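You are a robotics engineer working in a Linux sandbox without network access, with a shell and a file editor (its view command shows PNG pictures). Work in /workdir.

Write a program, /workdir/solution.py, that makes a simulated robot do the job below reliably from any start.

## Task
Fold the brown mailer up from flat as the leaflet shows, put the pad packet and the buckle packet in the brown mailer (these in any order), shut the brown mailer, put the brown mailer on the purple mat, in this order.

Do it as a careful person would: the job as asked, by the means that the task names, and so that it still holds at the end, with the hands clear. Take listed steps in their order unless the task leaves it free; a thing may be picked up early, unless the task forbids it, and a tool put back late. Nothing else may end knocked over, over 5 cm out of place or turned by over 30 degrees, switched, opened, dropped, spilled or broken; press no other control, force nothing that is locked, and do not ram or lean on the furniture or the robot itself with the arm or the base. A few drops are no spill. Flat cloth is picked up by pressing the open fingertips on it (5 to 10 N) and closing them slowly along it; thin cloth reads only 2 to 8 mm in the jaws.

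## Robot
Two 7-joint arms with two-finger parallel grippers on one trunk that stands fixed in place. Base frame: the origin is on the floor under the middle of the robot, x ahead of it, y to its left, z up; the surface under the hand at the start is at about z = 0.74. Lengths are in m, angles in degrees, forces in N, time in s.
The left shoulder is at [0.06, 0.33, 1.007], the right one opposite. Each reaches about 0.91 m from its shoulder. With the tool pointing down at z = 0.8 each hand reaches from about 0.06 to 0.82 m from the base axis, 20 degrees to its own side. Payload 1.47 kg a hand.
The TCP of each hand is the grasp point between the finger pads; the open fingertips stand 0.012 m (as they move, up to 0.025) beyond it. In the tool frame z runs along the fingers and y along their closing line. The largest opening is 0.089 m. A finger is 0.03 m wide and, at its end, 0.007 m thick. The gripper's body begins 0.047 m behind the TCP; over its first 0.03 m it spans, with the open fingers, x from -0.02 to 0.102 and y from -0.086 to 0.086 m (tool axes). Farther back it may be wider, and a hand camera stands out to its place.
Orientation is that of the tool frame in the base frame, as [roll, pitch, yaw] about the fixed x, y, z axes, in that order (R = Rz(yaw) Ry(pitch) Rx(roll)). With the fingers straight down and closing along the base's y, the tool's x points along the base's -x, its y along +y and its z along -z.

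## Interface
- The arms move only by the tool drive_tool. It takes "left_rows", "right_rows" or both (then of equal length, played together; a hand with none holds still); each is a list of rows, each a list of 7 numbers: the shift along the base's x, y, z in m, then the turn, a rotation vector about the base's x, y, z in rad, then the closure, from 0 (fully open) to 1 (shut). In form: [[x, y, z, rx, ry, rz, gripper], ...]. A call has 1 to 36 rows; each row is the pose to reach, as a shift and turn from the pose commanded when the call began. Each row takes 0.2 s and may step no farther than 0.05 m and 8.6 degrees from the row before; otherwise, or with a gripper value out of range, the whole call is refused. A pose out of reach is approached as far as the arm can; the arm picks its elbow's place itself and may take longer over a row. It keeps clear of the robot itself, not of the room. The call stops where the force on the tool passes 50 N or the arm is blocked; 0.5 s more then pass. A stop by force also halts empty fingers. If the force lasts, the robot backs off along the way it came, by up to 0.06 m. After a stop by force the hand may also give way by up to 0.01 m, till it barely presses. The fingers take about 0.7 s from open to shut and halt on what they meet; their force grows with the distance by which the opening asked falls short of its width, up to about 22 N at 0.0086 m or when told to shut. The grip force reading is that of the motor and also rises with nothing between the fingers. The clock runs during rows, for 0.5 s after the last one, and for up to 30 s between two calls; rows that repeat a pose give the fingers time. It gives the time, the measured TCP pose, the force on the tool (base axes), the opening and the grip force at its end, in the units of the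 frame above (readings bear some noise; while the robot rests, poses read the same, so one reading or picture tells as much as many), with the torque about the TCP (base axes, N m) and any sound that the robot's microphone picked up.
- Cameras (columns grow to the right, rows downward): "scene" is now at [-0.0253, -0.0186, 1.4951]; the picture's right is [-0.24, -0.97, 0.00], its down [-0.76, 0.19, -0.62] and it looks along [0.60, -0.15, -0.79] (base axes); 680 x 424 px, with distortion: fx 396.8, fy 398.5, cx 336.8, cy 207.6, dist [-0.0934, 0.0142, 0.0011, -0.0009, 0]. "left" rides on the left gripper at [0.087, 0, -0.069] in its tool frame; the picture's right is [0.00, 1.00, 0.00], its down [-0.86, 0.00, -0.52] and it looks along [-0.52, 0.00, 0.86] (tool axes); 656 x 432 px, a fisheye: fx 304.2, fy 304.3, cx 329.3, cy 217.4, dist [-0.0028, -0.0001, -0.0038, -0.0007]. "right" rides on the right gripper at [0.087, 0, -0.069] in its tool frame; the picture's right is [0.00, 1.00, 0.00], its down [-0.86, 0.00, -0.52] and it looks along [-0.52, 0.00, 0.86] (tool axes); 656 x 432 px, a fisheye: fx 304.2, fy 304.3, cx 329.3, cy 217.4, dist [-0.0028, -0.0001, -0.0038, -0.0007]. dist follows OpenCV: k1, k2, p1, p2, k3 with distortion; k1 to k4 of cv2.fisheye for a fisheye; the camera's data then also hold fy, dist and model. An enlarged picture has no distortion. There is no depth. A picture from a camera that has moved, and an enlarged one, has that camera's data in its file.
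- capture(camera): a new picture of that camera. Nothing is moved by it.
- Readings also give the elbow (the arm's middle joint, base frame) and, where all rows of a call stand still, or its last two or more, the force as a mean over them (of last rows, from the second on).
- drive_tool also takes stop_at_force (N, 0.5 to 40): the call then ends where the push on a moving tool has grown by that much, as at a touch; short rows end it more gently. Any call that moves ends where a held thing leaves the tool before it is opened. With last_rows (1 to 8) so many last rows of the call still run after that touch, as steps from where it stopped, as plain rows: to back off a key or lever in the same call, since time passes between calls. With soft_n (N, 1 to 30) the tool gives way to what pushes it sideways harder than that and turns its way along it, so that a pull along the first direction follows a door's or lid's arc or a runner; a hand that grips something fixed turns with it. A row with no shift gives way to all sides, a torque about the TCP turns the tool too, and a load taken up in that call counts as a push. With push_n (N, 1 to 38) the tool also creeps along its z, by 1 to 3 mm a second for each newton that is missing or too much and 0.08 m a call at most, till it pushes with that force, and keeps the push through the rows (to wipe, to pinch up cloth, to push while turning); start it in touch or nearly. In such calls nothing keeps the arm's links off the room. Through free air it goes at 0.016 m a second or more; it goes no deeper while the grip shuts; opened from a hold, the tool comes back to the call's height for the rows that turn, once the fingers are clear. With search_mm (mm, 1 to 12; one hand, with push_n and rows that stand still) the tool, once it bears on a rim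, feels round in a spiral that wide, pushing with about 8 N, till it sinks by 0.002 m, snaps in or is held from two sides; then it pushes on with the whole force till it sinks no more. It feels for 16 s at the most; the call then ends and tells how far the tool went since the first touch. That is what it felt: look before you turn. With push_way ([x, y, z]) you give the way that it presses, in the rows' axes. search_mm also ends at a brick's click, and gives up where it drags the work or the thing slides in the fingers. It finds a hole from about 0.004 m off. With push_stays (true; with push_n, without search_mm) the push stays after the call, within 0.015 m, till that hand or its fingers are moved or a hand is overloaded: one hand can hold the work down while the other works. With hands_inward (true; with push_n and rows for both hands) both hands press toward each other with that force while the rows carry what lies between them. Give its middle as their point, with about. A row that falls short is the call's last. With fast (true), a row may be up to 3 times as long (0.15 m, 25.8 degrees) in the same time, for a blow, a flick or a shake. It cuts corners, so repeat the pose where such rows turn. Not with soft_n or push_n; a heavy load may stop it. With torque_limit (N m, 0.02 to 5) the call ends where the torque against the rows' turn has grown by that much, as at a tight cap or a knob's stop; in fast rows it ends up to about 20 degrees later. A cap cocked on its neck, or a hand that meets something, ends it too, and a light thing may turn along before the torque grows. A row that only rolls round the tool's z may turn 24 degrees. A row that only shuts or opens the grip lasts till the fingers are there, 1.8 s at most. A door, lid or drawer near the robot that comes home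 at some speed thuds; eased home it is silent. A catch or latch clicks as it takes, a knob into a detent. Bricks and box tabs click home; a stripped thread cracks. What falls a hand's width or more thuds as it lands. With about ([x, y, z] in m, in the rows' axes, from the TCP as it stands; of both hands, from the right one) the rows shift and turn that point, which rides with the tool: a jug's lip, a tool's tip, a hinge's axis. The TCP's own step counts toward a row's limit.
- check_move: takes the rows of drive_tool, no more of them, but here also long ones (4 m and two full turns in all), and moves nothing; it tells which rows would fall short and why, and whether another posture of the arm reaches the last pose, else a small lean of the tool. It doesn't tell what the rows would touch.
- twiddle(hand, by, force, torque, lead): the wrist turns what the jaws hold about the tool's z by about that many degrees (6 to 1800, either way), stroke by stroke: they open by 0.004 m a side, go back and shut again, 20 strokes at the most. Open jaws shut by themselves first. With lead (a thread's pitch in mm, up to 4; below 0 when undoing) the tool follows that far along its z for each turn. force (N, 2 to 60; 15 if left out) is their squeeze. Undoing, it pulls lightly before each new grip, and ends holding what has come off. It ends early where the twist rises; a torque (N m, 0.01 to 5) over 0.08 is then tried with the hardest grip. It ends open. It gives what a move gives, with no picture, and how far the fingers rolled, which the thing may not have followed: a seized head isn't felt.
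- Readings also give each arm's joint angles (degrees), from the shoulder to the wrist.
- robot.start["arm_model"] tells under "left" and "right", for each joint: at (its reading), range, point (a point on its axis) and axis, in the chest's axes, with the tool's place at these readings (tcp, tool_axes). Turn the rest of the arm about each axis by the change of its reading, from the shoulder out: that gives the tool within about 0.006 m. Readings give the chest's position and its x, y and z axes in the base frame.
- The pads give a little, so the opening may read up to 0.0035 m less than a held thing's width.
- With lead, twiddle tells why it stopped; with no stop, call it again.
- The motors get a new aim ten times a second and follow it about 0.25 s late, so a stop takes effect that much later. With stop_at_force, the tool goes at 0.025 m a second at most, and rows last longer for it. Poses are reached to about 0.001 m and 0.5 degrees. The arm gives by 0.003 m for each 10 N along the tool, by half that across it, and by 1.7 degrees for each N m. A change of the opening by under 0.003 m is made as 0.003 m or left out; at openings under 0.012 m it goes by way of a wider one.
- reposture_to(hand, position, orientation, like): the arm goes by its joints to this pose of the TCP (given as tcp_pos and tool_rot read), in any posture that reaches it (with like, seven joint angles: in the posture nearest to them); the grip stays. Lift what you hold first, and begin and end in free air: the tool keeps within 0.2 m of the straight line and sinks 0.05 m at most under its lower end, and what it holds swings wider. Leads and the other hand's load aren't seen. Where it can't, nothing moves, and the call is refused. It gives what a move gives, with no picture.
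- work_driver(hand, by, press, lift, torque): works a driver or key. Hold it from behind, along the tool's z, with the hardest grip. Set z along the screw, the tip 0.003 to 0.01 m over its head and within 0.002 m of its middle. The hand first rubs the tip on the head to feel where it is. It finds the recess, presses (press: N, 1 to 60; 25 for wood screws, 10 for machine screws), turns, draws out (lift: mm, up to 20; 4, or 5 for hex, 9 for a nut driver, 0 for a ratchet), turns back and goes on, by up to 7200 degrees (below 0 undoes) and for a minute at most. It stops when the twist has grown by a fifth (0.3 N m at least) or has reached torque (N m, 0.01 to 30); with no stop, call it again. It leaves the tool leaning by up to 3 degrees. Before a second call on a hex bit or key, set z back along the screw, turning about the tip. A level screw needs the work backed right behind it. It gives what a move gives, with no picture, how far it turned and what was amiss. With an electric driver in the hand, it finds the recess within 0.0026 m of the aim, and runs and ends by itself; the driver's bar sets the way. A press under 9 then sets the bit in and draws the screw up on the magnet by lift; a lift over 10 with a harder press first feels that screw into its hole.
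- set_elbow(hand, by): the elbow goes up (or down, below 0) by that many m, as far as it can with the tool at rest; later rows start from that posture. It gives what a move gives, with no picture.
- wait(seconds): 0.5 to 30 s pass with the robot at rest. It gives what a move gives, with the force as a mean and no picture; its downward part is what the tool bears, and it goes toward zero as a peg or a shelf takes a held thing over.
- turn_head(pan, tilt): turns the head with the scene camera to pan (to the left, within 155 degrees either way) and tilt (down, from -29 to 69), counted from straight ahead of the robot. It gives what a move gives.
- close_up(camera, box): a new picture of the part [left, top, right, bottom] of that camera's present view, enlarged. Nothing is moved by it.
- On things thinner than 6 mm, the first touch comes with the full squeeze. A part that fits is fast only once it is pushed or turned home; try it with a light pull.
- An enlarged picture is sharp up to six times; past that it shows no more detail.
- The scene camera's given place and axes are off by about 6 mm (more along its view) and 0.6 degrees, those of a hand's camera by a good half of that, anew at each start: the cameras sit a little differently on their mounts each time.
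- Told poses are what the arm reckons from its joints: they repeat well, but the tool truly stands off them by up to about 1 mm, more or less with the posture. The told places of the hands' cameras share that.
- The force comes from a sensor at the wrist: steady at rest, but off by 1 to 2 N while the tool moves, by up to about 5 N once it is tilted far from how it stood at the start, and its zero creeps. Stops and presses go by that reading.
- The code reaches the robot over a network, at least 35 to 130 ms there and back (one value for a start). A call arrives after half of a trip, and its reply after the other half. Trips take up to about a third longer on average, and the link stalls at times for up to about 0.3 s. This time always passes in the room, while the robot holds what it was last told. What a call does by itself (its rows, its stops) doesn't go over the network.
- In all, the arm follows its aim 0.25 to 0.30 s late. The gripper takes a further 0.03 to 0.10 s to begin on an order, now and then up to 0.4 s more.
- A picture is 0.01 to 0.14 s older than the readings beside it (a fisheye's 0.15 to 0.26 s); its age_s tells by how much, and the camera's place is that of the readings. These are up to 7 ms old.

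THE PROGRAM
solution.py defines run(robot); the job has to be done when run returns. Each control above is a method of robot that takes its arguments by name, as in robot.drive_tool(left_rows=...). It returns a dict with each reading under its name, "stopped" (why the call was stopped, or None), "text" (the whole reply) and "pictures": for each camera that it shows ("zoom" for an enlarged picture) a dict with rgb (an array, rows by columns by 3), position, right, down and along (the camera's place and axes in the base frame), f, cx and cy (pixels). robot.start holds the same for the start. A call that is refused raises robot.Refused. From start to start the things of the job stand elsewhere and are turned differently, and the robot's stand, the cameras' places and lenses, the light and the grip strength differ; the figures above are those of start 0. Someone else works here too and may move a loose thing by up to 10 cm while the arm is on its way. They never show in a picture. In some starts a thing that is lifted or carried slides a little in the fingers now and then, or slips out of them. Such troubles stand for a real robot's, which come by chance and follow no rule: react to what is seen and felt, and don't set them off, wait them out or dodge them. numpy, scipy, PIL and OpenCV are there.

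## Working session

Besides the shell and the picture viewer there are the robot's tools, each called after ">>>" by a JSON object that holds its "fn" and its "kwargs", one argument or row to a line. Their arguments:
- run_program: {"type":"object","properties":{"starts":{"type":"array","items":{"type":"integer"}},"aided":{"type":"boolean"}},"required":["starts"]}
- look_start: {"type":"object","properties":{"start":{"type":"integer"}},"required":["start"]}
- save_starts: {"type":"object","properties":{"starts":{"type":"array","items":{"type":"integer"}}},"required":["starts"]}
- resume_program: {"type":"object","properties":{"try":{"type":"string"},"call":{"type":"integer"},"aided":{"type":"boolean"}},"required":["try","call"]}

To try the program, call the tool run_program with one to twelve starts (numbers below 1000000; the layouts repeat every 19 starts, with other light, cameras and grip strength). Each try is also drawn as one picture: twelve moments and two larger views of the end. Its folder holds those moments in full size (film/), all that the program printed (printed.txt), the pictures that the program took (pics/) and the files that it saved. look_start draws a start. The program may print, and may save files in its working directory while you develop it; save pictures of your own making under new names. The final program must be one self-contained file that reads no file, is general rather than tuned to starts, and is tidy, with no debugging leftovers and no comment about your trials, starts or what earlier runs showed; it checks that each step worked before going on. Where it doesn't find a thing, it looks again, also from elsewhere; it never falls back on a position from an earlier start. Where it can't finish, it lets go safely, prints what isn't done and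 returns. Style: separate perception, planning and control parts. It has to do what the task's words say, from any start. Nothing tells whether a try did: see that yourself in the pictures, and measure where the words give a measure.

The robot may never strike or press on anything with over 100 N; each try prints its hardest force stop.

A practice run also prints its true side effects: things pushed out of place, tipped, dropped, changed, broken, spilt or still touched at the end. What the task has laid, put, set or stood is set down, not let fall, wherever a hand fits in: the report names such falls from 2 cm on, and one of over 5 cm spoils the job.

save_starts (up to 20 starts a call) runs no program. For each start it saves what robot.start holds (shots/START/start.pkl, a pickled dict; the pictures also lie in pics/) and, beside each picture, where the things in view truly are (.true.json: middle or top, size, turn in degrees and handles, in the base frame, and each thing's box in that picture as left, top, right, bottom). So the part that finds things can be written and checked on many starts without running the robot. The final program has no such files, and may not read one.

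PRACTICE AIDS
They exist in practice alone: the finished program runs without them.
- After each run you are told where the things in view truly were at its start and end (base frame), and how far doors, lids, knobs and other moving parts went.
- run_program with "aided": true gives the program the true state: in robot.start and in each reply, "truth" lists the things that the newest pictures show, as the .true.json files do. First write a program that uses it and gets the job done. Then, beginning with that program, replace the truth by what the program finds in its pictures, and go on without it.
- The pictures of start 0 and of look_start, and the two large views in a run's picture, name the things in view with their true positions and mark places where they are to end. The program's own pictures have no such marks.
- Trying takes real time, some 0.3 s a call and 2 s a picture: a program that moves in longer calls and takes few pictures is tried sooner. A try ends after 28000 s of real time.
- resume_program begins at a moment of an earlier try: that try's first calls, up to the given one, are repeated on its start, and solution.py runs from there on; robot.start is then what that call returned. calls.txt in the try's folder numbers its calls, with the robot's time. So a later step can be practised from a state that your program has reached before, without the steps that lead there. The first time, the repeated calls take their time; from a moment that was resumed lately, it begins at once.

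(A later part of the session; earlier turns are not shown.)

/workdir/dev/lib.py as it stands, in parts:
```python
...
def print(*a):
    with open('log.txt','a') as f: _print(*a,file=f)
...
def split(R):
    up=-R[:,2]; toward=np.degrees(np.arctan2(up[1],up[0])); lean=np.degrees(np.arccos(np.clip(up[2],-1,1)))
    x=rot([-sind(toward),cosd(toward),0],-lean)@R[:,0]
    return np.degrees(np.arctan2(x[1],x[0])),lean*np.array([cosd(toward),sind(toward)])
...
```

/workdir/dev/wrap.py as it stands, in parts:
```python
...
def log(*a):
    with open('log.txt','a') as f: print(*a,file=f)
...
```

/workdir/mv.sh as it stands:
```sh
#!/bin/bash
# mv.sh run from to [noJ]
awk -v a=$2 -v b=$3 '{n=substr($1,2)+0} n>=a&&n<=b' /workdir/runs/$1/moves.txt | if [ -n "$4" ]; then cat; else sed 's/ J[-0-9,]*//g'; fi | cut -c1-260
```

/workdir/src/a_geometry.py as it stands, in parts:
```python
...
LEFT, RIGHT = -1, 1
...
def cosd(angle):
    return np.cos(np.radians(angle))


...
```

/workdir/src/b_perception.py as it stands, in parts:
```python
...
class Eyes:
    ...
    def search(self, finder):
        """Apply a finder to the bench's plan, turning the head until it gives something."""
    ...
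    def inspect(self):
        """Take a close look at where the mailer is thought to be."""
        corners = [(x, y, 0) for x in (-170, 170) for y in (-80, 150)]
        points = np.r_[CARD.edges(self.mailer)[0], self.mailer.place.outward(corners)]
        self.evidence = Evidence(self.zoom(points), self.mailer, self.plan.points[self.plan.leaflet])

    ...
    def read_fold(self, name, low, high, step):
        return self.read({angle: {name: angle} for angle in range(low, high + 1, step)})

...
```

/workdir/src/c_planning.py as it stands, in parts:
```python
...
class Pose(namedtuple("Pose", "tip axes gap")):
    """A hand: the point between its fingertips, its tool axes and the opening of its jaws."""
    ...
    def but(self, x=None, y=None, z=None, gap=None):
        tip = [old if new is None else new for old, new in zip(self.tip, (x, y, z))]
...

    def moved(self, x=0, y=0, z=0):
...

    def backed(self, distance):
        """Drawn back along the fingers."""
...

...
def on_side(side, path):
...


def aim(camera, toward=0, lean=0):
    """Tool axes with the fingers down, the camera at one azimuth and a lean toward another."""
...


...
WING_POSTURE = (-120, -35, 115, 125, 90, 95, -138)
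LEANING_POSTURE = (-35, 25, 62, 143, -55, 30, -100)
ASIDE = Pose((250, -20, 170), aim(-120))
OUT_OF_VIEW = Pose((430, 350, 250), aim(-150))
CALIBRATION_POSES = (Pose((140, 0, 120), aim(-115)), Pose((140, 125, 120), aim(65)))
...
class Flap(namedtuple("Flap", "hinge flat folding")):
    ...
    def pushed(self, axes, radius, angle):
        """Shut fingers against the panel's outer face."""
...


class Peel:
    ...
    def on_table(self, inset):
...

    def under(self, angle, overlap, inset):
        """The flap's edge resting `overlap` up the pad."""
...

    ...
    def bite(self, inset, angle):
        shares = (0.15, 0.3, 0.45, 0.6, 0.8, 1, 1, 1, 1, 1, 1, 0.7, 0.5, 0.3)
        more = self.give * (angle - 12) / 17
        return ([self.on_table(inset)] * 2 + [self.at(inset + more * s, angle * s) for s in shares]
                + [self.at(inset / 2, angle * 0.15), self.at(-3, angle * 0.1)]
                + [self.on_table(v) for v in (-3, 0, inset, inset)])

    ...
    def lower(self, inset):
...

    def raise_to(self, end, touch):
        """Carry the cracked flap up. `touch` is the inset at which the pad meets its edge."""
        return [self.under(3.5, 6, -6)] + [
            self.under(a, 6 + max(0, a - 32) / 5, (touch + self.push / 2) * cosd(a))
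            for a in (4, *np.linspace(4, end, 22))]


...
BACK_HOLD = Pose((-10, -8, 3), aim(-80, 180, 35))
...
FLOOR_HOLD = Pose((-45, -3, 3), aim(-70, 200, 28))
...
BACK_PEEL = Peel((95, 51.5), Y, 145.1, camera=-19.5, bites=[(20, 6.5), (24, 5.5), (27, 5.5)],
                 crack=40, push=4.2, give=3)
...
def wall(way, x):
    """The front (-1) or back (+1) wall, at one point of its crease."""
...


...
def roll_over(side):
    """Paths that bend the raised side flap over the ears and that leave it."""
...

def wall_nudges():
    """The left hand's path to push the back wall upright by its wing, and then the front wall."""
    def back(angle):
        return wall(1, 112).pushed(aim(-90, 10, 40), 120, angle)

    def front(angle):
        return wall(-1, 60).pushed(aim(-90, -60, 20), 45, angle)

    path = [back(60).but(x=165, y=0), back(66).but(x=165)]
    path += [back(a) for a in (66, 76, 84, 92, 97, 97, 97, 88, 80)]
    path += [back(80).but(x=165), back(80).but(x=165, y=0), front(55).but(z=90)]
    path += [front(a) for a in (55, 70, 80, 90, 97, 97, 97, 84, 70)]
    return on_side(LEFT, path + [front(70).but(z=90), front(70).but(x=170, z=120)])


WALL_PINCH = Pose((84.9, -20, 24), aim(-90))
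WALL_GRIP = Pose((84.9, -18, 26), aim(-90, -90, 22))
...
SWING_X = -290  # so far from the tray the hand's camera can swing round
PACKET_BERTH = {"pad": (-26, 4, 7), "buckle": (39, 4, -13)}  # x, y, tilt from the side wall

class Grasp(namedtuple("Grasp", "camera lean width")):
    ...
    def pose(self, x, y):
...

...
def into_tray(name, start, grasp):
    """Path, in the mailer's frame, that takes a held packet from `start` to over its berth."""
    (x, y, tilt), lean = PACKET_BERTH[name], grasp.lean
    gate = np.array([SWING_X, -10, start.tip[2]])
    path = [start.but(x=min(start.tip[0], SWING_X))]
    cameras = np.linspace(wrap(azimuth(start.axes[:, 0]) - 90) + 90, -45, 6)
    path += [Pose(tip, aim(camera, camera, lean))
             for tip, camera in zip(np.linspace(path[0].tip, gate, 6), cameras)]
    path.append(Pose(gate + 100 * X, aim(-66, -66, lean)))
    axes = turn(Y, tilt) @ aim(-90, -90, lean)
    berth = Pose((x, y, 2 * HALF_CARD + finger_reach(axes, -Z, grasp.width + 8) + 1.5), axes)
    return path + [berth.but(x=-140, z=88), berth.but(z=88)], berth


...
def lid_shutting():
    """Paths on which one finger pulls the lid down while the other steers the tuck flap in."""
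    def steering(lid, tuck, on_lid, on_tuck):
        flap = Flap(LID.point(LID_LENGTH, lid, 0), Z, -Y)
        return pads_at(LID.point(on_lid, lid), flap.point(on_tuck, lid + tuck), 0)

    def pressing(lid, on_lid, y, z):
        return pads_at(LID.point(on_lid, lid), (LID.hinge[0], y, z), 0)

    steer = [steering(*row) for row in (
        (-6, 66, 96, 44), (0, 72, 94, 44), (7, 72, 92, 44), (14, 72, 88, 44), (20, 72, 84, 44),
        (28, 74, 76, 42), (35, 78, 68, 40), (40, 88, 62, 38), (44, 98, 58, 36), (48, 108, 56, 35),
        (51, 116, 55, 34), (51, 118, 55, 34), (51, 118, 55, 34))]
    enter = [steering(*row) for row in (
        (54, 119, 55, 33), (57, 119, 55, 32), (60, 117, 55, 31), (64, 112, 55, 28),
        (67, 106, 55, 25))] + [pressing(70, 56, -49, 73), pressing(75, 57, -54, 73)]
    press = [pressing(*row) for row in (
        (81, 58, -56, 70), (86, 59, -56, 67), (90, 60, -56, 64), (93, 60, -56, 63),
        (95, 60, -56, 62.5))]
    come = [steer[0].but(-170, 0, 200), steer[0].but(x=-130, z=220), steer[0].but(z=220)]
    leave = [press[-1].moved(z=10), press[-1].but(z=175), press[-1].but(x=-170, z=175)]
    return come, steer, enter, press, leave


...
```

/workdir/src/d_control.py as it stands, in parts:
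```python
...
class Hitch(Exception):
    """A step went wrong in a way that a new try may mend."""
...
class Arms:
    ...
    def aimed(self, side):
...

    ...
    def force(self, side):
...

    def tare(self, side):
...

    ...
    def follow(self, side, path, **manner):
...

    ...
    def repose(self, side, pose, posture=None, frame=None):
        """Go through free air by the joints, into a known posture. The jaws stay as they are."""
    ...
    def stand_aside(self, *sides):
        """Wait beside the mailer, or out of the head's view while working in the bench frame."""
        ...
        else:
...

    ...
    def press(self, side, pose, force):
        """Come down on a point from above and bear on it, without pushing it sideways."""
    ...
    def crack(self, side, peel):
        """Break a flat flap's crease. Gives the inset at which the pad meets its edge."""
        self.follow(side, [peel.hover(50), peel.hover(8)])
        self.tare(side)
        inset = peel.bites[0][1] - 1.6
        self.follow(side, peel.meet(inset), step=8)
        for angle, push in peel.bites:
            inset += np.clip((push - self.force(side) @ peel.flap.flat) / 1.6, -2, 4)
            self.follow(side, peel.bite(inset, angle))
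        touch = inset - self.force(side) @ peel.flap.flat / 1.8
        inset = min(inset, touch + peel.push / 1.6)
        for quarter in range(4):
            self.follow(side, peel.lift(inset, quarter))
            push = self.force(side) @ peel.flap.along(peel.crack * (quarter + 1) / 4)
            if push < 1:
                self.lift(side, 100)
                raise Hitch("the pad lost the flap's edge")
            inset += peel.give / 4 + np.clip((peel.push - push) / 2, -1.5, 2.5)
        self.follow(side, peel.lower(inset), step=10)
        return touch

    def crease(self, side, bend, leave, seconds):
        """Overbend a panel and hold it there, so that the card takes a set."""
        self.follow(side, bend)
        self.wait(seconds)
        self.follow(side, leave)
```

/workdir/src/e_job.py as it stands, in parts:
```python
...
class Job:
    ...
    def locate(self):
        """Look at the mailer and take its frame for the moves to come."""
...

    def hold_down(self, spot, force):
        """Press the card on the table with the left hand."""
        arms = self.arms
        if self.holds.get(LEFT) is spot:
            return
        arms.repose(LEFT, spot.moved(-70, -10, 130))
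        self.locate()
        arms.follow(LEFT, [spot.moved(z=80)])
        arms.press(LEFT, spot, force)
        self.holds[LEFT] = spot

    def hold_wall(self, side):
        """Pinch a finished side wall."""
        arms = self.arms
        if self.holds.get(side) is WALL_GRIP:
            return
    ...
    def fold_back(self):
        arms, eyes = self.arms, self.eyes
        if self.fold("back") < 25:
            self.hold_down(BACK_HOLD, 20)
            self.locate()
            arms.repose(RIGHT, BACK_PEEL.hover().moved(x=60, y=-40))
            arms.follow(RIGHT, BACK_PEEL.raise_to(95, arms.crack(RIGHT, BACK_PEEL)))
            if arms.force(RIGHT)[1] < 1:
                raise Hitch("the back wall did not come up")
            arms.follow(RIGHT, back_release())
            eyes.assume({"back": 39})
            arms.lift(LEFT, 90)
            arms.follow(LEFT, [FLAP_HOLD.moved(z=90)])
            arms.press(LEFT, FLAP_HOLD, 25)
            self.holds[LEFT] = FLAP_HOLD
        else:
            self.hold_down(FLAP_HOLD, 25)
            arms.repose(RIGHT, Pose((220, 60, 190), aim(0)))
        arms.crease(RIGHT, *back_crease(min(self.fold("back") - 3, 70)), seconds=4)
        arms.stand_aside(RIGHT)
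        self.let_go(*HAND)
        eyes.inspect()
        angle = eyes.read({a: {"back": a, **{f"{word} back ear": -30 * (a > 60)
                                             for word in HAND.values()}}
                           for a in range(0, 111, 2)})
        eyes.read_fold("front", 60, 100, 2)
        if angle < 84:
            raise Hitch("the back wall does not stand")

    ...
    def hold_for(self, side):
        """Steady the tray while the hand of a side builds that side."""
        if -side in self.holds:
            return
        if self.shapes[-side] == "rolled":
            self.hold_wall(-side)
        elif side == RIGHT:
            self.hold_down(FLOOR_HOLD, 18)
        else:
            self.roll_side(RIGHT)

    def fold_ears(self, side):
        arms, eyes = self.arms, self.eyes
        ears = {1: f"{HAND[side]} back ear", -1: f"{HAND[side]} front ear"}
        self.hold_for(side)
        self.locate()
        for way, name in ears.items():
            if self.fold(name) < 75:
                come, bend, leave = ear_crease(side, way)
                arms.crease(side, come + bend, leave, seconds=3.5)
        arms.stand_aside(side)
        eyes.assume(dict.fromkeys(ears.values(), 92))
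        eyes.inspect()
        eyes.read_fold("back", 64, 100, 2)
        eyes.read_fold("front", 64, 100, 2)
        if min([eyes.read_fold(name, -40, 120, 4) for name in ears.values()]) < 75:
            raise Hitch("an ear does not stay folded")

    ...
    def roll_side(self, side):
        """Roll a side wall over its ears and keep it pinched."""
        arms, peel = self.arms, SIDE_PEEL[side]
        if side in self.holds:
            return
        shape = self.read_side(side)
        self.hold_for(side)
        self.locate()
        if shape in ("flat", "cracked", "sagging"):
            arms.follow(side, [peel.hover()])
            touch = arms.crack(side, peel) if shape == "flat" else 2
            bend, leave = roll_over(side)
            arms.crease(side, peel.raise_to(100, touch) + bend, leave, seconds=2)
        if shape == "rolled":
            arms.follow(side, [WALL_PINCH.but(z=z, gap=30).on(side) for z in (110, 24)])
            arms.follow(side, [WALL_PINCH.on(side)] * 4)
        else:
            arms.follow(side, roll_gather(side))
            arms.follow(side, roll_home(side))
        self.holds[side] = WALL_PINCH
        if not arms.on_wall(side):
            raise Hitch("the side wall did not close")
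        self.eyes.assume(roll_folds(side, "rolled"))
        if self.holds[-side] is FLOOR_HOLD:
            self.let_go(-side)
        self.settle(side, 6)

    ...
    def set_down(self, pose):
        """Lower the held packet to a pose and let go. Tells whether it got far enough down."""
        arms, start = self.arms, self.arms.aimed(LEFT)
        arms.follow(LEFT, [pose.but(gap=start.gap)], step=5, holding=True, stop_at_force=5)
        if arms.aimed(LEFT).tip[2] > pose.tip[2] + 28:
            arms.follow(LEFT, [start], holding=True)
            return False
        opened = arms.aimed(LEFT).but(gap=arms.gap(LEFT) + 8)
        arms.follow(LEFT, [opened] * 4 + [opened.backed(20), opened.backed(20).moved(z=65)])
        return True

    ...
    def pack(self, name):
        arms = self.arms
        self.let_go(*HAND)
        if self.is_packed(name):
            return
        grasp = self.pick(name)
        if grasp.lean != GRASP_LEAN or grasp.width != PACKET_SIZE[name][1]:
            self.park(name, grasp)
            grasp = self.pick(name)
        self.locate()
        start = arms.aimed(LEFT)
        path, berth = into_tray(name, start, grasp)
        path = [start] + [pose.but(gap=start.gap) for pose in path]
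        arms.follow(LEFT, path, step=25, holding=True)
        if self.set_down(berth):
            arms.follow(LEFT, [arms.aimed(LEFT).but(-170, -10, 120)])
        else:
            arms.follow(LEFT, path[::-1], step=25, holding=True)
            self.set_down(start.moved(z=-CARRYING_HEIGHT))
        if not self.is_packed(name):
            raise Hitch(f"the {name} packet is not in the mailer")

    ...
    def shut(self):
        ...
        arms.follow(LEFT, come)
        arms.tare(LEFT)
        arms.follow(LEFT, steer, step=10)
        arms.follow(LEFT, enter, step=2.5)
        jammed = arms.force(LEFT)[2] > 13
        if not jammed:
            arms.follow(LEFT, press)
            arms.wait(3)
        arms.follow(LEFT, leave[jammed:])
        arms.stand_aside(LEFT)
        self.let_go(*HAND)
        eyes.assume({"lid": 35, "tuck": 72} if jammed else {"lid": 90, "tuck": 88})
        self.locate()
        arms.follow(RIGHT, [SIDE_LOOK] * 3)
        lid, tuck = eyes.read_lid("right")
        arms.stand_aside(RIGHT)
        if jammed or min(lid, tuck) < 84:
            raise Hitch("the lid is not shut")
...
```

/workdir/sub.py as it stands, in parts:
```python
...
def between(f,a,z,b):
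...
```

```bash
cd /workdir && cat > dev/st.py <<'EOF'
import sys,re,glob
# state of folds at start of each step + roll gaps
for d in sorted(glob.glob('/workdir/runs/%s_*'%sys.argv[1])):
    try: steps=[(int(l.split()[0][1:]),' '.join(l.split()[3:])) for l in open(d+'/log.txt') if l.startswith('#')]
    except: continue
    st={}; out=[]; mv=[l for l in open(d+'/moves.txt')]
    def at(n):
        s={}
        for l in mv:
            if int(l.split()[0][1:])>n: break
            s.update(dict(re.findall(r'(\w+)=(-?\d+)',l)))
        return s
    for n,w in steps:
        if w in('push the tray out','roll the right wall over','roll the left wall over','lock the left wall','put the buckle packet in','shut the lid'):
            s=at(n); out.append('%s F%s B%s L%s'%(w.split()[0]+w.split()[2][0],s.get('fron'),s.get('back'),s.get('lid',0)))
    g=[re.search(r' g([\d.]+)',l).group(1) for l in mv if re.match(r'#\d+ roll_side\S* [lr] -?8\d\.\d,-?[12]\d\.\d,2',l)]
    print(d[-8:].strip('_'),' | '.join(out),g)
EOF
python3 dev/st.py 067; python3 dev/st.py 065; for s in 3 7 12 2; do echo == $s; grep -E "(crack<fold_back|fold_back r)" runs/067_start$s/moves.txt | sed 's/ J[-0-9,]*//g; s/crack<fold_back r//' | cut -c1-110| head -11; done; grep -h "press<hold_down l -4" runs/067*/moves.txt | awk '{print $7}' | cut -d, -f6 | tr '\n' ' '
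```

```text
7_start0 pusht F83 B87 L2 | rollr F81 B74 L2 | rolll F81 B79 L2 | lockl F91 B90 L2 | putb F91 B90 L2 | shutl F91 B90 L-1 ['16.1', '13.3', '10.1', '9.1', '9.1']
start12 pusht F76 B89 L12 | rollr F81 B78 L10 | rolll F81 B80 L10 | lockl F92 B85 L12 | putb F92 B89 L10 ['9.3', '9.3', '9.3']
start13 pusht F77 B89 L2 | rollr F82 B76 L2 | rolll F82 B80 L2 | lockl F90 B89 L2 | putb F90 B89 L2 | shutl F90 B89 L-1 ['9.2', '9.2', '9.2']
start16 pusht F80 B88 L2 | rollr F82 B75 L2 | rolll F82 B80 L2 | lockl F89 B87 L2 | putb F89 B89 L2 | shutl F89 B89 L-1 ['9.2', '9.2', '9.5']
7_start2 pusht F76 B88 L2 | rollr F82 B76 L2 | rolll F82 B80 L2 | lockl F86 B87 L2 | putb F89 B89 L2 | shutl F89 B89 L-1 ['9.2', '9.2', '9.2']
7_start3 pusht F78 B89 L2 | rollr F80 B78 L2 | rolll F80 B80 L2 | lockl F90 B90 L2 | putb F90 B90 L2 | shutl F90 B90 L-1 ['9.2', '9.2', '9.2']
7_start7 pusht F79 B88 L2 | rollr F83 B75 L2 | rolll F83 B79 L2 | lockl F88 B89 L2 | putb F88 B89 L2 | shutl F88 B89 L-1 ['9.2', '9.2', '9.2']
7_start8 pusht F78 B88 L2 | rollr F82 B77 L2 | rolll F82 B79 L2 | lockl F92 B91 L2 | putb F92 B91 L2 | shutl F92 B91 L-1 ['9.2', '9.2', '9.2']
5_start0 pusht F76 B88 L11 | rollr F82 B76 L9 | rolll F82 B79 L9 | lockl F92 B85 L11 ['9.1', '9.1', '9.1']
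start13 pusht F79 B88 L3 | rollr F81 B74 L3 | rolll F81 B79 L3 | lockl F92 B89 L3 | putb F92 B89 L3 | shutl F92 B89 L0 ['9.2', '9.2', '9.2', '9.2']
start14 pusht F78 B90 L2 | rollr F82 B77 L2 | rolll F82 B79 L2 | lockl F90 B90 L2 | putb F90 B90 L2 | shutl F90 B90 L-2 ['9.2', '9.2', '9.2', '9.2']
start15 pusht F80 B88 L2 | rollr F83 B75 L2 | rolll F83 B79 L2 | lockl F91 B88 L2 | putb F91 B88 L2 | shutl F91 B88 L-1 ['9.3', '9.3', '9.3', '9.3', '9.3', '9.3']
5_start3  []
5_start7 pusht F71 B90 L4 | rollr F82 B77 L3 | rolll F82 B79 L3 | lockl F87 B90 L3 ['9.2', '9.2', '9.5', '9.5']
5_start8 pusht F77 B88 L2 | rollr F82 B78 L2 ['9.2', '9.2']
5_start9 pusht F78 B89 L2 | rollr F82 B76 L2 | rolll F82 B80 L2 | lockl F89 B88 L2 | putb F89 B88 L2 | shutl F89 B90 L-1 ['9.1', '9.1', '9.1', '9.1', '9.1']
== 3
#71 repose<fold_back r 145.1,133.7,103.5 g60.5 F0.2,0.7,-0.3 | 
#72  84.6,173.2,12.0 g60.5 F-0.2,0.7,-0.6 | 
#73  85.9,166.9,3.8 g61.5 F-0.7,6.2,1.1 | 
#74  85.2,166.3,3.8 g61.2 F-0.7,5.8,0.5 | 
#75  84.3,165.3,6.2 g61.2 F-0.6,2.8,4.2 |  box 1.5,429.3,-1.8
#76  84.9,163.5,6.2 g61.2 F-0.3,2.6,4.2 | 
#77  85.2,157.6,27.5 g60.5 F-0.5,0.0,-0.1 | 
#92 repose<fold_back r 144.8,132.9,103.6 g72.4 F0.2,0.4,-0.4 | 
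#93  85.0,173.3,11.1 g59.5 F-0.2,0.5,-0.3 | 
#94  86.3,166.9,3.7 g60.5 F-0.4,6.2,0.8 | 
#95  85.6,166.7,3.8 g60.5 F-1.0,6.4,0.7 | 
== 7
#61 repose<fold_back r 145.1,132.9,103.6 g59.5 F0.4,0.4,0.2 | 
#62  84.9,173.4,11.3 g59.5 F0.6,0.0,-0.2 | 
#63  85.3,166.9,5.2 g60.9 F-1.0,5.9,2.6 | 
#64  84.8,165.9,5.4 g60.9 F0.5,4.3,2.0 | 
#65  84.4,166.4,7.4 g60.9 F0.2,3.7,5.4 |  box 0.3,466.7,0.5
#66  87.4,167.4,4.9 g61.2 F1.1,8.7,0.8 |  box -0.5,465.3,-0.5
#67  88.1,164.6,28.4 g60.9 F2.5,6.6,0.1 | back=6 lid=5
#68  88.8,158.4,52.2 g60.9 F1.8,4.7,-0.8 | back=12 lid=10
#69  88.7,147.7,74.6 g60.9 F2.0,5.8,0.6 | back=19 lid=14
#70  89.5,133.9,95.6 g60.9 F1.8,5.9,1.8 | back=28
#71  85.4,172.6,24.8 g59.5 F0.9,0.0,-0.5 | back=6 lid=-1
== 12
#63 repose<fold_back r 145.0,133.3,103.5 g60.5 F-0.1,-0.1,-0.1 | 
#64  85.0,173.5,11.4 g60.5 F-0.3,0.2,0.0 | 
#65  85.8,166.4,4.4 g61.1 F-0.4,5.6,1.0 | 
#66  85.0,165.5,4.3 g61.1 F-1.3,5.2,1.2 | 
#67  84.6,165.3,4.2 g61.1 F-1.0,4.5,1.5 | 
#68  87.9,166.7,4.2 g61.4 F1.1,8.4,0.1 |  box 0.5,462.4,-2.9
#69  88.2,164.7,28.4 g61.1 F2.2,4.9,-0.1 | back=6 lid=5
#70  88.5,158.2,52.2 g61.1 F1.8,5.8,0.6 | back=12 lid=10
#71  88.8,147.1,75.0 g61.1 F1.0,5.5,0.9 | back=19 lid=14
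#72  87.7,129.3,92.6 g60.5 F-0.1,0.2,0.0 | back=5 lid=-1
#87 repose<fold_back r 145.2,134.3,102.6 g72.3 F-0.2,-0.2,-0.1 | 
== 2
#71 repose<fold_back r 145.3,133.8,103.4 g60.3 F0.3,-0.5,-0.3 | 
#72  84.9,173.1,11.7 g60.3 F0.0,-0.3,-0.5 | 
#73  85.6,166.6,4.1 g61.1 F-0.8,4.8,1.0 | 
#74  85.4,165.1,4.1 g61.1 F-0.4,4.5,0.8 | 
#75  85.2,164.7,4.2 g61.1 F-0.7,3.3,1.1 |  box -34.0,466.7,0.5
#76  85.2,163.5,4.1 g61.1 F-0.9,5.2,0.6 | back=3
#77  86.1,160.4,27.5 g61.1 F0.2,3.5,-0.3 | back=10 lid=4
#78  86.7,153.2,50.5 g60.7 F-0.4,3.5,-0.4 | back=16 lid=9
#79  88.0,142.3,71.7 g60.7 F0.7,2.8,0.0 | back=24 lid=12
#80  88.9,128.0,91.1 g61.1 F0.5,3.6,0.8 | back=33
#81  85.2,171.7,24.7 g60.3 F0.0,-0.5,-0.3 | back=11 lid=0
0 -1 -1 -1 0 -0 -1 0 -0 -1 -1 2 2 1 1 4 3 2 -3 -4 -4 -5 34 33 33 33 28 28 27 27 -3 -4 -4 -5 1 0 -0 -1 -3 -4 -4 
```

```bash
cd /workdir && cat > dev/bp.sh <<'EOF'
for d in /workdir/runs/$1_*; do echo "== $(basename $d)"; grep -E "crack<${2:-fold_back}" $d/moves.txt | sed -E 's/ J[-0-9,]*//g; s/#[0-9]+ crack<[a-z_]* [lr] [-0-9.]*,//; s/ g[0-9.]* F[-0-9.]*,/ F/; s/ \| */ /; s/box [-0-9.,]*/*/; s/back=/B/; s/lid=/L/; s/ +$//' | tr '\n' '|' | cut -c1-600; echo; done
EOF
bash dev/bp.sh 067
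```

```text
== 067_start0
173.6,11.8 F0.0,0.4|166.2,3.7 F4.6,1.2|165.1,3.7 F4.5,1.3|166.7,3.7 F7.4,0.5 *|166.6,3.9 F6.5,0.8|164.1,28.9 F4.9,0.3 B7 L5|157.7,52.0 F4.4,0.1 B13 L10|146.6,74.5 F4.8,0.7 B19 L14|132.8,94.9 F5.3,2.3 B28|172.7,25.1 F0.1,0.2 B8 L-0|

== 067_start12
173.5,11.4 F0.2,0.0|166.4,4.4 F5.6,1.0|165.5,4.3 F5.2,1.2|165.3,4.2 F4.5,1.5|166.7,4.2 F8.4,0.1 *|164.7,28.4 F4.9,-0.1 B6 L5|158.2,52.2 F5.8,0.6 B12 L10|147.1,75.0 F5.5,0.9 B19 L14|129.3,92.6 F0.2,0.0 B5 L-1|173.6,10.7 F0.1,0.2|166.8,3.8 F4.1,2.8 B3|165.7,4.3 F4.7,3.1|164.9,4.3 F4.5,2.5 *|164.5,4.2 F5.0,2.9|160.6,27.1 F5.5,0.5 B11 L2|153.9,49.5 F3.6,0.1 B18 L5|142.8,71.3 F4.3,0.7 B25 L10|128.7,90.3 F3.5,0.6 B33 L12|171.8,23.2 F0.1,-0.1 B10 L0|

== 067_start13
172.9,12.0 F0.0,1.0|166.1,3.5 F5.0,1.3|165.2,3.6 F4.4,1.6|164.6,3.2 F4.8,1.3 *|163.6,3.5 F4.4,1.7 B2|160.2,27.9 F3.7,0.3 B10 L4|153.0,50.0 F3.5,0.2 B16 L9|142.2,71.4 F3.0,0.3 B24 L12|127.2,90.9 F3.7,1.2 B33|172.2,24.1 F0.0,0.4 B11 L0|

== 067_start16
174.3,12.3 F0.2,0.2|166.7,4.0 F5.1,1.2|165.7,4.0 F4.9,1.3|167.4,3.8 F8.4,0.3 *|167.8,4.0 F6.8,0.4 B2|165.1,29.2 F4.3,0.0 B9 L5|157.5,52.2 F4.3,-0.1 B14 L10|146.5,73.8 F4.5,0.6 B22 L13|132.0,94.4 F4.2,1.4 B31|171.8,24.3 F-0.1,0.1 B10 L0|

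== 067_start2
173.1,11.7 F-0.3,-0.5|166.6,4.1 F4.8,1.0|165.1,4.1 F4.5,0.8|164.7,4.2 F3.3,1.1 *|163.5,4.1 F5.2,0.6 B3|160.4,27.5 F3.5,-0.3 B10 L4|153.2,50.5 F3.5,-0.4 B16 L9|142.3,71.7 F2.8,0.0 B24 L12|128.0,91.1 F3.6,0.8 B33|171.7,24.7 F-0.5,-0.3 B11 L0|

== 067_start3
173.2,12.0 F0.7,-0.6|166.9,3.8 F6.2,1.1|166.3,3.8 F5.8,0.5|165.3,6.2 F2.8,4.2 *|163.5,6.2 F2.6,4.2|157.6,27.5 F0.0,-0.1|173.3,11.1 F0.5,-0.3|166.9,3.7 F6.2,0.8|166.7,3.8 F6.4,0.7|166.3,3.8 F4.4,1.2 *|165.3,3.7 F4.6,1.6 B3|162.0,28.1 F4.4,-0.6 B10 L4|154.6,51.0 F3.8,-0.7 B16 L9|143.6,72.6 F4.4,0.0 B24 L12|128.5,92.3 F4.4,0.4 B34|171.8,23.6 F0.5,-0.3 B11 L0|

== 067_start7
173.4,11.3 F0.0,-0.2|166.9,5.2 F5.9,2.6|165.9,5.4 F4.3,2.0|166.4,7.4 F3.7,5.4 *|167.4,4.9 F8.7,0.8 *|164.6,28.4 F6.6,0.1 B6 L5|158.4,52.2 F4.7,-0.8 B12 L10|147.7,74.6 F5.8,0.6 B19 L14|133.9,95.6 F5.9,1.8 B28|172.6,24.8 F0.0,-0.5 B6 L-1|173.4,12.2 F0.6,-0.3|166.4,4.7 F5.0,3.5 B3|165.5,4.8 F4.9,2.4 *|164.7,4.8 F4.7,2.3|166.2,4.9 F8.5,1.1 *|163.7,28.8 F6.3,0.6 B11 L1|156.7,52.3 F5.2,0.6 B17 L5|146.2,74.1 F4.3,0.4 B24 L10|131.9,93.6 F4.6,1.4 B31 L13|171.3,24.5 F0.3,0.0 B11 L1|

== 067_start8
173.8,11.1 F-0.1,0.5|166.4,3.5 F5.2,1.9|165.2,3.7 F4.4,1.5 *|164.9,3.8 F4.5,2.1|166.7,3.5 F7.7,0.7 B3 *|163.7,28.3 F5.3,0.3 B10 L4|156.6,51.8 F4.3,0.0 B16 L9|145.8,74.1 F4.3,0.5 B22 L13|130.3,91.9 F2.5,-0.4 B31|171.7,24.6 F-0.1,0.4 B10 L1 *|
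```

```bash
cd /workdir && for s in 2 16 13 8; do grep -E -B2 "press<hold_down l -4" runs/067_start$s/moves.txt | head -3 | awk '{print $1,$4,$7}' | tr '\n' ' '; echo; done; python3 - <<'EOF'
import glob,re,collections
# smallest |j6| by step and hand
D=collections.defaultdict(list)
for d in sorted(glob.glob('/workdir/runs/067_*')):
    if d.endswith('12'): continue
    for l in open(d+'/moves.txt'):
        for h,p,j in re.findall(r' ([lr]) ([-\d.,]+) g\S+ F\S+ J([-\d,]+)',l):
            j=[int(v) for v in j.split(',')]; p=[round(float(v)/20)*20 for v in p.split(',')]
            if abs(j[5])<13 or abs(j[6])>168: D[(l.split()[1],h,tuple(p))].append(j)
for k,v in D.items(): print(k,len(v),min(v,key=lambda j:abs(j[5])))
EOF
sed -n 1,40p dev/col2.py | cut -c1-200
```

```text
#98 -115.2,-13.1,133.1 J-82,65,98,144,-62,47,-104 #100 -45.5,-3.0,82.3 J-65,59,86,140,-71,36,-91 #101 -44.7,-2.4,5.0 J-56,61,70,137,-87,28,-84 
#105 -114.5,-13.4,132.5 J-86,69,100,146,-64,51,-103 #107 -45.4,-3.0,82.7 J-69,64,88,142,-74,41,-92 #108 -44.8,-2.9,4.4 J-62,67,73,140,-90,34,-86 
#114 -115.1,-12.8,132.7 J-88,30,106,150,-16,22,-130 #116 -45.2,-3.0,83.1 J-51,23,78,145,-11,11,-128 #117 -44.5,-2.8,4.3 J-23,29,48,144,-16,-3,-127 
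#115 -115.6,-13.0,132.6 J-88,30,107,150,-16,23,-130 #117 -44.7,-3.5,83.4 J-52,23,79,145,-11,10,-128 #118 -45.0,-2.7,4.6 J-24,29,48,145,-16,-3,-128 
('press<hold_down', 'l', (0, 0, 0)) 27 [-32, 41, 58, 143, -11, 1, -146]
('press<hold_down', 'l', (-40, 0, 0)) 26 [-26, 32, 49, 142, -19, 0, -129]
('hold_down<hold_for', 'l', (-40, 0, 80)) 3 [-50, 23, 78, 145, -11, 10, -126]
('lift<let_go', 'l', (-40, 0, 80)) 3 [-51, 22, 79, 145, -10, 10, -128]
('crack<fold_front', 'r', (20, -80, 20)) 7 [1, 9, 49, 149, -31, 24, 169]
('crack<fold_front', 'r', (20, -80, 0)) 8 [2, 13, 47, 147, -36, 24, 170]
('set_down<pack', 'l', (40, 0, 20)) 1 [18, 25, 22, 128, -34, 12, -110]
('pack', 'l', (-160, -20, 120)) 1 [11, -13, 10, 152, 22, 26, -176]
import functools
for f in ('a_geometry','b_perception','c_planning','d_control'): exec(open(f'/workdir/src/{f}.py').read())
from scipy.spatial import ConvexHull
tip_len=fingertip_length
src=open('/workdir/dev/col.py').read()
exec(src[src.index('def samples'):src.index('SAM=')]); exec(src[src.index('@functools'):src.index('def clear')])
SAM=[samples(p.outline) for p in PANELS.values()]
def clear(q,folds,skip=()):
    res=[]; Hd=hand(round(q.gap))
    for n,S,A,t in zip(PANELS,SAM,*Mailer(BENCH,folds).transforms()):
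        p=((S@A.T+t)-q.tip)@q.axes
        for m,(v,E) in Hd.items():
            if n in skip and m[:3] in ('fin','rib'): continue
            res.append((round(float((p@E[:,:3].T+E[:,3]).max(1).min()-1.5),1),n,m))
    res+=[(round(float((v@q.axes.T+q.tip)[:,2].min()),1),'table',m) for m,(v,E) in Hd.items() if m[:3] not in('fin','rib')]
    return min(res)
TRAY={'front':90,'back':90,**{f'{w} {n}':90 for w in HAND.values() for n in ('wall','crest','liner','front ear','back ear')}}
```

```bash
cd /workdir && for s in 2 13; do grep -E "hold_down l -(7|8|9|10)[0-9]?\.[0-9],-(8|7|1[78])|press<fold_back" runs/067_start$s/moves.txt | sed -n '1p;3p;$p' | awk '{print $1,$4,$7}' | tr '\n' ' '; echo; done;  for s in 067_start13 067_start16 065_start13 067_start7; do grep -E "(crease<roll_side|roll_side) r (3[01]|5[345]|6[89]|8[3-6])" runs/$s/moves.txt | head -4 | sed 's/ J[-0-9,]*//g'; done; ./mv.sh 067_start0 188 194;  ./mv.sh 067_start7 71 72; ls runs/067_start0/film | head -20
```

```text
#64 -80.6,-18.2,132.6 J-82,38,97,144,-8,31,-148 #68 -9.5,-8.1,5.2 J-39,44,59,139,-14,7,-147 #87 -169.5,0.4,12.0 J-65,39,63,142,15,24,-110 
#78 -80.2,-18.5,132.8 J-75,43,95,144,-22,30,-134 #82 -9.5,-8.0,4.7 J-34,46,56,137,-28,4,-131 #103 -168.9,-0.4,11.6 J-66,44,66,145,3,16,-97 
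#141 crease<roll_side r 30.3,-19.7,59.7 g32.0 F-0.7,0.2,3.5 | RW=90 RC=69 RL=24 RBE=97
#143 crease<roll_side r 53.8,-19.8,135.2 g32.0 F-0.1,0.1,0.7 | RL=10
#144 roll_side r 69.1,-20.2,50.7 g46.1 F-0.4,-0.2,2.6 | RL=27 RFE=95 RBE=100
#145 roll_side r 85.3,-20.3,21.6 g9.2 F-0.5,-1.4,-5.0 | back=78 RC=60 RL=120 RFE=90 RBE=90
#132 crease<roll_side r 31.0,-20.0,60.1 g32.3 F-0.4,0.0,2.7 | RW=90 RC=69 RL=25 RBE=97
#134 crease<roll_side r 54.2,-20.2,135.3 g32.3 F0.6,-0.1,-0.2 | RL=10
#135 roll_side r 69.0,-20.3,50.9 g45.9 F0.3,-1.6,2.4 | RL=27 RBE=101
#136 roll_side r 86.8,-20.0,21.1 g9.2 F3.3,-0.8,-3.7 | RC=58 RL=122 RFE=90 RBE=90
#144 crease<roll_side r 30.6,-19.1,60.2 g32.4 F-0.7,0.2,3.3 | RW=90 RC=68 RL=26 RBE=98
#146 crease<roll_side r 54.0,-20.3,135.3 g32.4 F0.3,0.1,0.4 | RL=10
#147 roll_side r 68.9,-19.7,50.8 g46.1 F-0.4,0.0,2.6 | RL=28 RFE=95 RBE=102
#148 roll_side r 86.1,-19.7,22.1 g9.2 F1.9,-1.7,-1.8 | RC=58 RL=122 RFE=90 RBE=90
#141 crease<roll_side r 30.3,-19.8,60.1 g32.3 F-0.2,0.3,2.5 | RW=89 RC=70 RL=25 RBE=96
#143 crease<roll_side r 54.5,-20.3,135.8 g32.3 F0.7,0.1,-1.1 | RL=10
#144 roll_side r 68.7,-19.8,51.0 g46.9 F-0.1,-1.3,1.8 | RL=27 RBE=99
#145 roll_side r 86.2,-19.9,22.3 g9.2 F3.2,-0.5,-3.6 | RC=56 RL=123 RBE=90 box 0.2,457.0,-5.1
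#188 roll_side r 86.1,-20.1,21.7 g10.1 F0.0,-1.6,-1.0 | back=76 RW=90 RC=55 RL=123 RBE=90 box 8.0,460.2,-4.0
#189 lift<let_go l -44.4,-2.6,85.4 g0.0 F-0.4,1.2,0.8 | 
#190 let_go<roll_side l -169.6,-18.1,120.4 g0.0 F-0.1,0.9,0.9 | RC=57
#191 repose<_wait_at l -248.0,-38.0,169.8 g0.0 F0.1,0.0,0.5 | 
#192 settle<roll_side r 85.2,-19.6,23.3 g9.1 F0.1,-0.1,-0.4 | back=78 box 0.2,461.2,0.0
#193 settle<roll_side r 84.6,-19.1,19.4 g9.1 F0.7,-0.6,3.2 | 
#71 crack<fold_back r 85.4,172.6,24.8 g59.5 F0.9,0.0,-0.5 | back=6 lid=-1
#72 fold_back r 91.0,8.7,131.8 g59.5 F1.0,0.1,-0.3 | 
00_0s.png
01_20s.png
02_48s.png
03_82s.png
04_125s.png
05_174s.png
06_252s.png
07_357s.png
08_499s.png
09_585s.png
10_670s.png
11_776s.png
```

```bash
cd /workdir && ./ed <<'EOF'
sub('C','''LEANING_POSTURE = (-35, 25, 62, 143, -55, 30, -100)
''','''LEANING_POSTURE = (-35, 25, 62, 143, -55, 30, -100)
WIDE_POSTURE = (-84, 68, 98, 144, -66, 50, -102)  # keeps a holding wrist from lining up straight
''')
sub('C','''                + [self.at(inset / 2, angle * 0.15), self.at(-3, angle * 0.1)]
                + [self.on_table(v) for v in (-3, 0, inset, inset)])''','''                + [self.at(inset / 2, angle * 0.15), self.at(-4, angle * 0.1), self.at(-5, 1)]
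                + [self.on_table(v) for v in (-5, -4, 0, inset, inset)])''')
sub('C','''    def raise_to(self, end, touch):
        """Carry the cracked flap up. `touch` is the inset at which the pad meets its edge."""
        return [self.under(3.5, 6, -6)] + [
            self.under(a, 6 + max(0, a - 32) / 5, (touch + self.push / 2) * cosd(a))
            for a in (4, *np.linspace(4, end, 22))]
''','''    def engage(self, inset):
        return [self.under(3.5, 6, -6)] + [self.under(4, 6, inset)] * 2

    def raise_to(self, end, inset):
        return [self.under(a, 6 + max(0, a - 32) / 5, inset * cosd(a))
                for a in (4, *np.linspace(4, end, 22))]
''')
between('C','def wall_nudges():','WALL_PINCH =','''def back_nudge(side, angle):
    """Path to push the back wall up to an angle, by the lid's wing."""
    path = [wall(1, 112).pushed(aim(-90, 10, 40), 120, a)
            for a in (*np.linspace(64, angle, 5), angle, angle, angle - 9, angle - 17)]
    come, leave = ([pose.but(x=165, y=0), pose.but(x=165)] for pose in (path[0], path[-1]))
    return on_side(side, come + path + leave[::-1])


def front_nudge(side, angle):
    path = [wall(-1, 60).pushed(aim(-90, -60, 20), 45, a)
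            for a in (*np.linspace(55, angle, 5), angle, angle, 84, 70)]
    leave = [path[-1].but(z=90), path[-1].but(x=170, z=120)]
    return on_side(side, [path[0].but(z=90)] + path + leave)


''')
sub('C','''    path.append(Pose(gate + 100 * X, aim(-66, -66, lean)))''','''    path.append(Pose(gate + 100 * X, aim(-70, -70, lean)))''')
sub('C','''    gate = np.array([SWING_X, -10, start.tip[2]])''','''    gate = np.array([SWING_X, LANE_Y, start.tip[2]])''')
sub('C','''    return path + [berth.but(x=-140, z=88), berth.but(z=88)], berth''','''    over = [berth.but(-140, LANE_Y, 86), berth.but(y=LANE_Y, z=86), berth.but(y=0, z=74)]
    return path + over, berth''')
sub('C','''PACKET_BERTH =''','''LANE_Y = -25  # so far forward the hand passes clear of the upright lid
PACKET_BERTH =''')
sub('C','''    leave = [press[-1].moved(z=10), press[-1].but(z=175), press[-1].but(x=-170, z=175)]
''','''    leave = [press[-1].but(z=175), press[-1].but(x=-170, z=175)]
''')
sub('D','''        """Break a flat flap's crease. Gives the inset at which the pad meets its edge."""''','''        """Break the crease of a flap that lies flat, which leaves its edge off the table."""''')
sub('D','''        touch = inset - self.force(side) @ peel.flap.flat / 1.8
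        inset = min(inset, touch + peel.push / 1.6)
''','''        inset += min(0, peel.push / 1.6 - self.force(side) @ peel.flap.flat / 1.8)
''')
sub('D','''        self.follow(side, peel.lower(inset), step=10)
        return touch
''','''        self.follow(side, peel.lower(inset), step=10)

    def raise_flap(self, side, peel, angle):
        """Get a pad well under the edge of a cracked flap and carry the flap up."""
        self.follow(side, peel.engage(3))
        inset = 3 + np.clip((peel.push - self.force(side) @ peel.flap.flat) / 2, -1.5, 2.5)
        self.follow(side, peel.raise_to(angle, inset))
''')
sub('J','''            arms.follow(RIGHT, BACK_PEEL.raise_to(95, arms.crack(RIGHT, BACK_PEEL)))
''','''            arms.crack(RIGHT, BACK_PEEL)
            arms.raise_flap(RIGHT, BACK_PEEL, 95)
''')
sub('J','''            touch = arms.crack(side, peel) if shape == "flat" else 2
            bend, leave = roll_over(side)
            arms.crease(side, peel.raise_to(100, touch) + bend, leave, seconds=2)
''','''            arms.tare(side)
            if shape == "flat":
                arms.crack(side, peel)
            arms.raise_flap(side, peel, 100)
            arms.crease(side, *roll_over(side), seconds=2)
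''')
sub('J','''    def hold_down(self, spot, force):''','''    def hold_down(self, spot, force, posture=None):''')
sub('J','''        arms.repose(LEFT, spot.moved(-70, -10, 130))''','''        arms.repose(LEFT, spot.moved(-70, -10, 130), posture)''')
sub('J','''self.hold_down(BACK_HOLD, 20)''','''self.hold_down(BACK_HOLD, 20, WIDE_POSTURE)''')
sub('J','''self.hold_down(FLOOR_HOLD, 18)''','''self.hold_down(FLOOR_HOLD, 18, WIDE_POSTURE)''')
sub('J','''        if angle < 84:
            raise Hitch("the back wall does not stand")''','''        if angle < 82:
            raise Hitch("the back wall does not stand")''')
sub('J','''                arms.crease(side, come + bend, leave, seconds=3.5)
        arms.stand_aside(side)
''','''                arms.crease(side, come + bend, leave, seconds=3.5)
        if self.shapes[-side] != "rolled":
            arms.follow(side, back_nudge(side, 84))
        arms.stand_aside(side)
''')
sub('J','''        self.locate()
        arms.follow(LEFT, wall_nudges())
        arms.stand_aside(LEFT)
        eyes.inspect()
        if min(eyes.read_fold(name, 70, 100, 2) for name in ("back", "front")) < 84:
            raise Hitch("the walls lean outward")
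''','''        self.locate()
        for good_enough in (84, 78):
            arms.follow(LEFT, back_nudge(LEFT, 97) + front_nudge(LEFT, 97))
            arms.stand_aside(LEFT)
            eyes.inspect()
            if min(eyes.read_fold(name, 70, 100, 2) for name in ("back", "front")) >= good_enough:
                return
        raise Hitch("the walls lean outward")
''')
sub('J','''[opened.backed(20), opened.backed(20).moved(z=65)])''','''[opened.backed(20), opened.backed(85)])''')
sub('J','''arms.aimed(LEFT).but(-170, -10, 120)''','''arms.aimed(LEFT).but(-170, LANE_Y, 120)''')
sub('J','''        arms.follow(LEFT, leave[jammed:])
''','''        arms.follow(LEFT, [arms.aimed(LEFT).moved(z=10)] + leave)
''')
EOF
./mk "truth=False,tries=3"; for s in 2 13 7 0 8; do grep -E "^#[0-9]+ (fold_back r|shut l)" runs/067_start$s/moves.txt | sed 's/ J[-0-9,]*//g' | cut -c1-100 | sed -n '1p;4,6p'; done
```

```text
#82 fold_back r 91.1,10.4,133.1 g61.1 F-1.4,3.8,0.4 | back=89 lid=9 LWg=-5
#310 shut l -39.4,-14.3,91.0 g44.4 F0.4,-1.3,3.4 | lid=50 tuck=114
#311 shut l -40.1,-27.7,74.7 g49.6 F-0.7,2.7,2.7 | lid=71 tuck=103 box -4.1,460.1,1.8 pad -31.0,464.
#312 shut l -40.6,-30.6,61.1 g46.6 F-0.2,1.4,6.1 | lid=91
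#97 fold_back r 91.1,9.5,133.1 g60.8 F-1.9,3.3,0.7 | back=89 lid=9 LWg=-5
#313 shut l -39.2,-13.8,91.4 g43.2 F-1.2,-2.1,4.2 | lid=48 tuck=120 box -2.1,458.1,1.8 pad -26.0,459
#314 shut l -39.0,-27.8,75.2 g50.0 F-0.6,2.0,3.3 | lid=70 tuck=104 buc 39.0,462.0,-88.0 z11 t0
#315 shut l -39.4,-31.9,60.7 g47.2 F-1.3,0.7,5.8 | lid=91 tuck=88 RWg=89
#72 fold_back r 91.0,8.7,131.8 g59.5 F1.0,0.1,-0.3 | 
#326 shut l -40.0,44.0,220.3 g46.9 F0.6,0.0,0.1 | 
#327 shut l -39.6,-14.6,91.6 g43.5 F1.3,-2.1,3.5 | lid=49 tuck=116 pad -26.0,465.0,92.0 z11 t0
#328 shut l -39.4,-27.7,75.4 g50.3 F0.2,1.8,3.6 | lid=70 tuck=103 box -0.9,460.9,1.8
#104 fold_back r 91.2,7.9,132.7 g60.9 F0.1,1.3,1.0 | back=88 lid=9
#358 shut l -39.6,-13.9,91.8 g43.7 F1.1,-0.8,4.2 | lid=48 tuck=115
#359 shut l -39.6,-28.4,75.1 g51.4 F0.0,2.4,4.0 | fron=89 lid=71 tuck=103
#360 shut l -39.5,-31.5,61.2 g49.3 F-1.0,1.4,5.8 | lid=91 tuck=88 box 1.6,460.3,1.1
#94 fold_back r 91.6,8.3,132.9 g60.1 F0.5,3.0,-0.3 | back=89 lid=9 LWg=-4
#311 shut l -39.9,-13.5,92.0 g43.6 F2.1,-1.5,3.5 | lid=49 tuck=115
#312 shut l -40.3,-26.8,76.3 g51.3 F1.3,2.1,3.7 | fron=89 lid=70 tuck=103
#313 shut l -40.8,-31.3,61.4 g48.4 F0.8,0.7,5.5 | lid=91 tuck=88 box -1.1,459.2,0.4 pad -27.0,463.0,
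```

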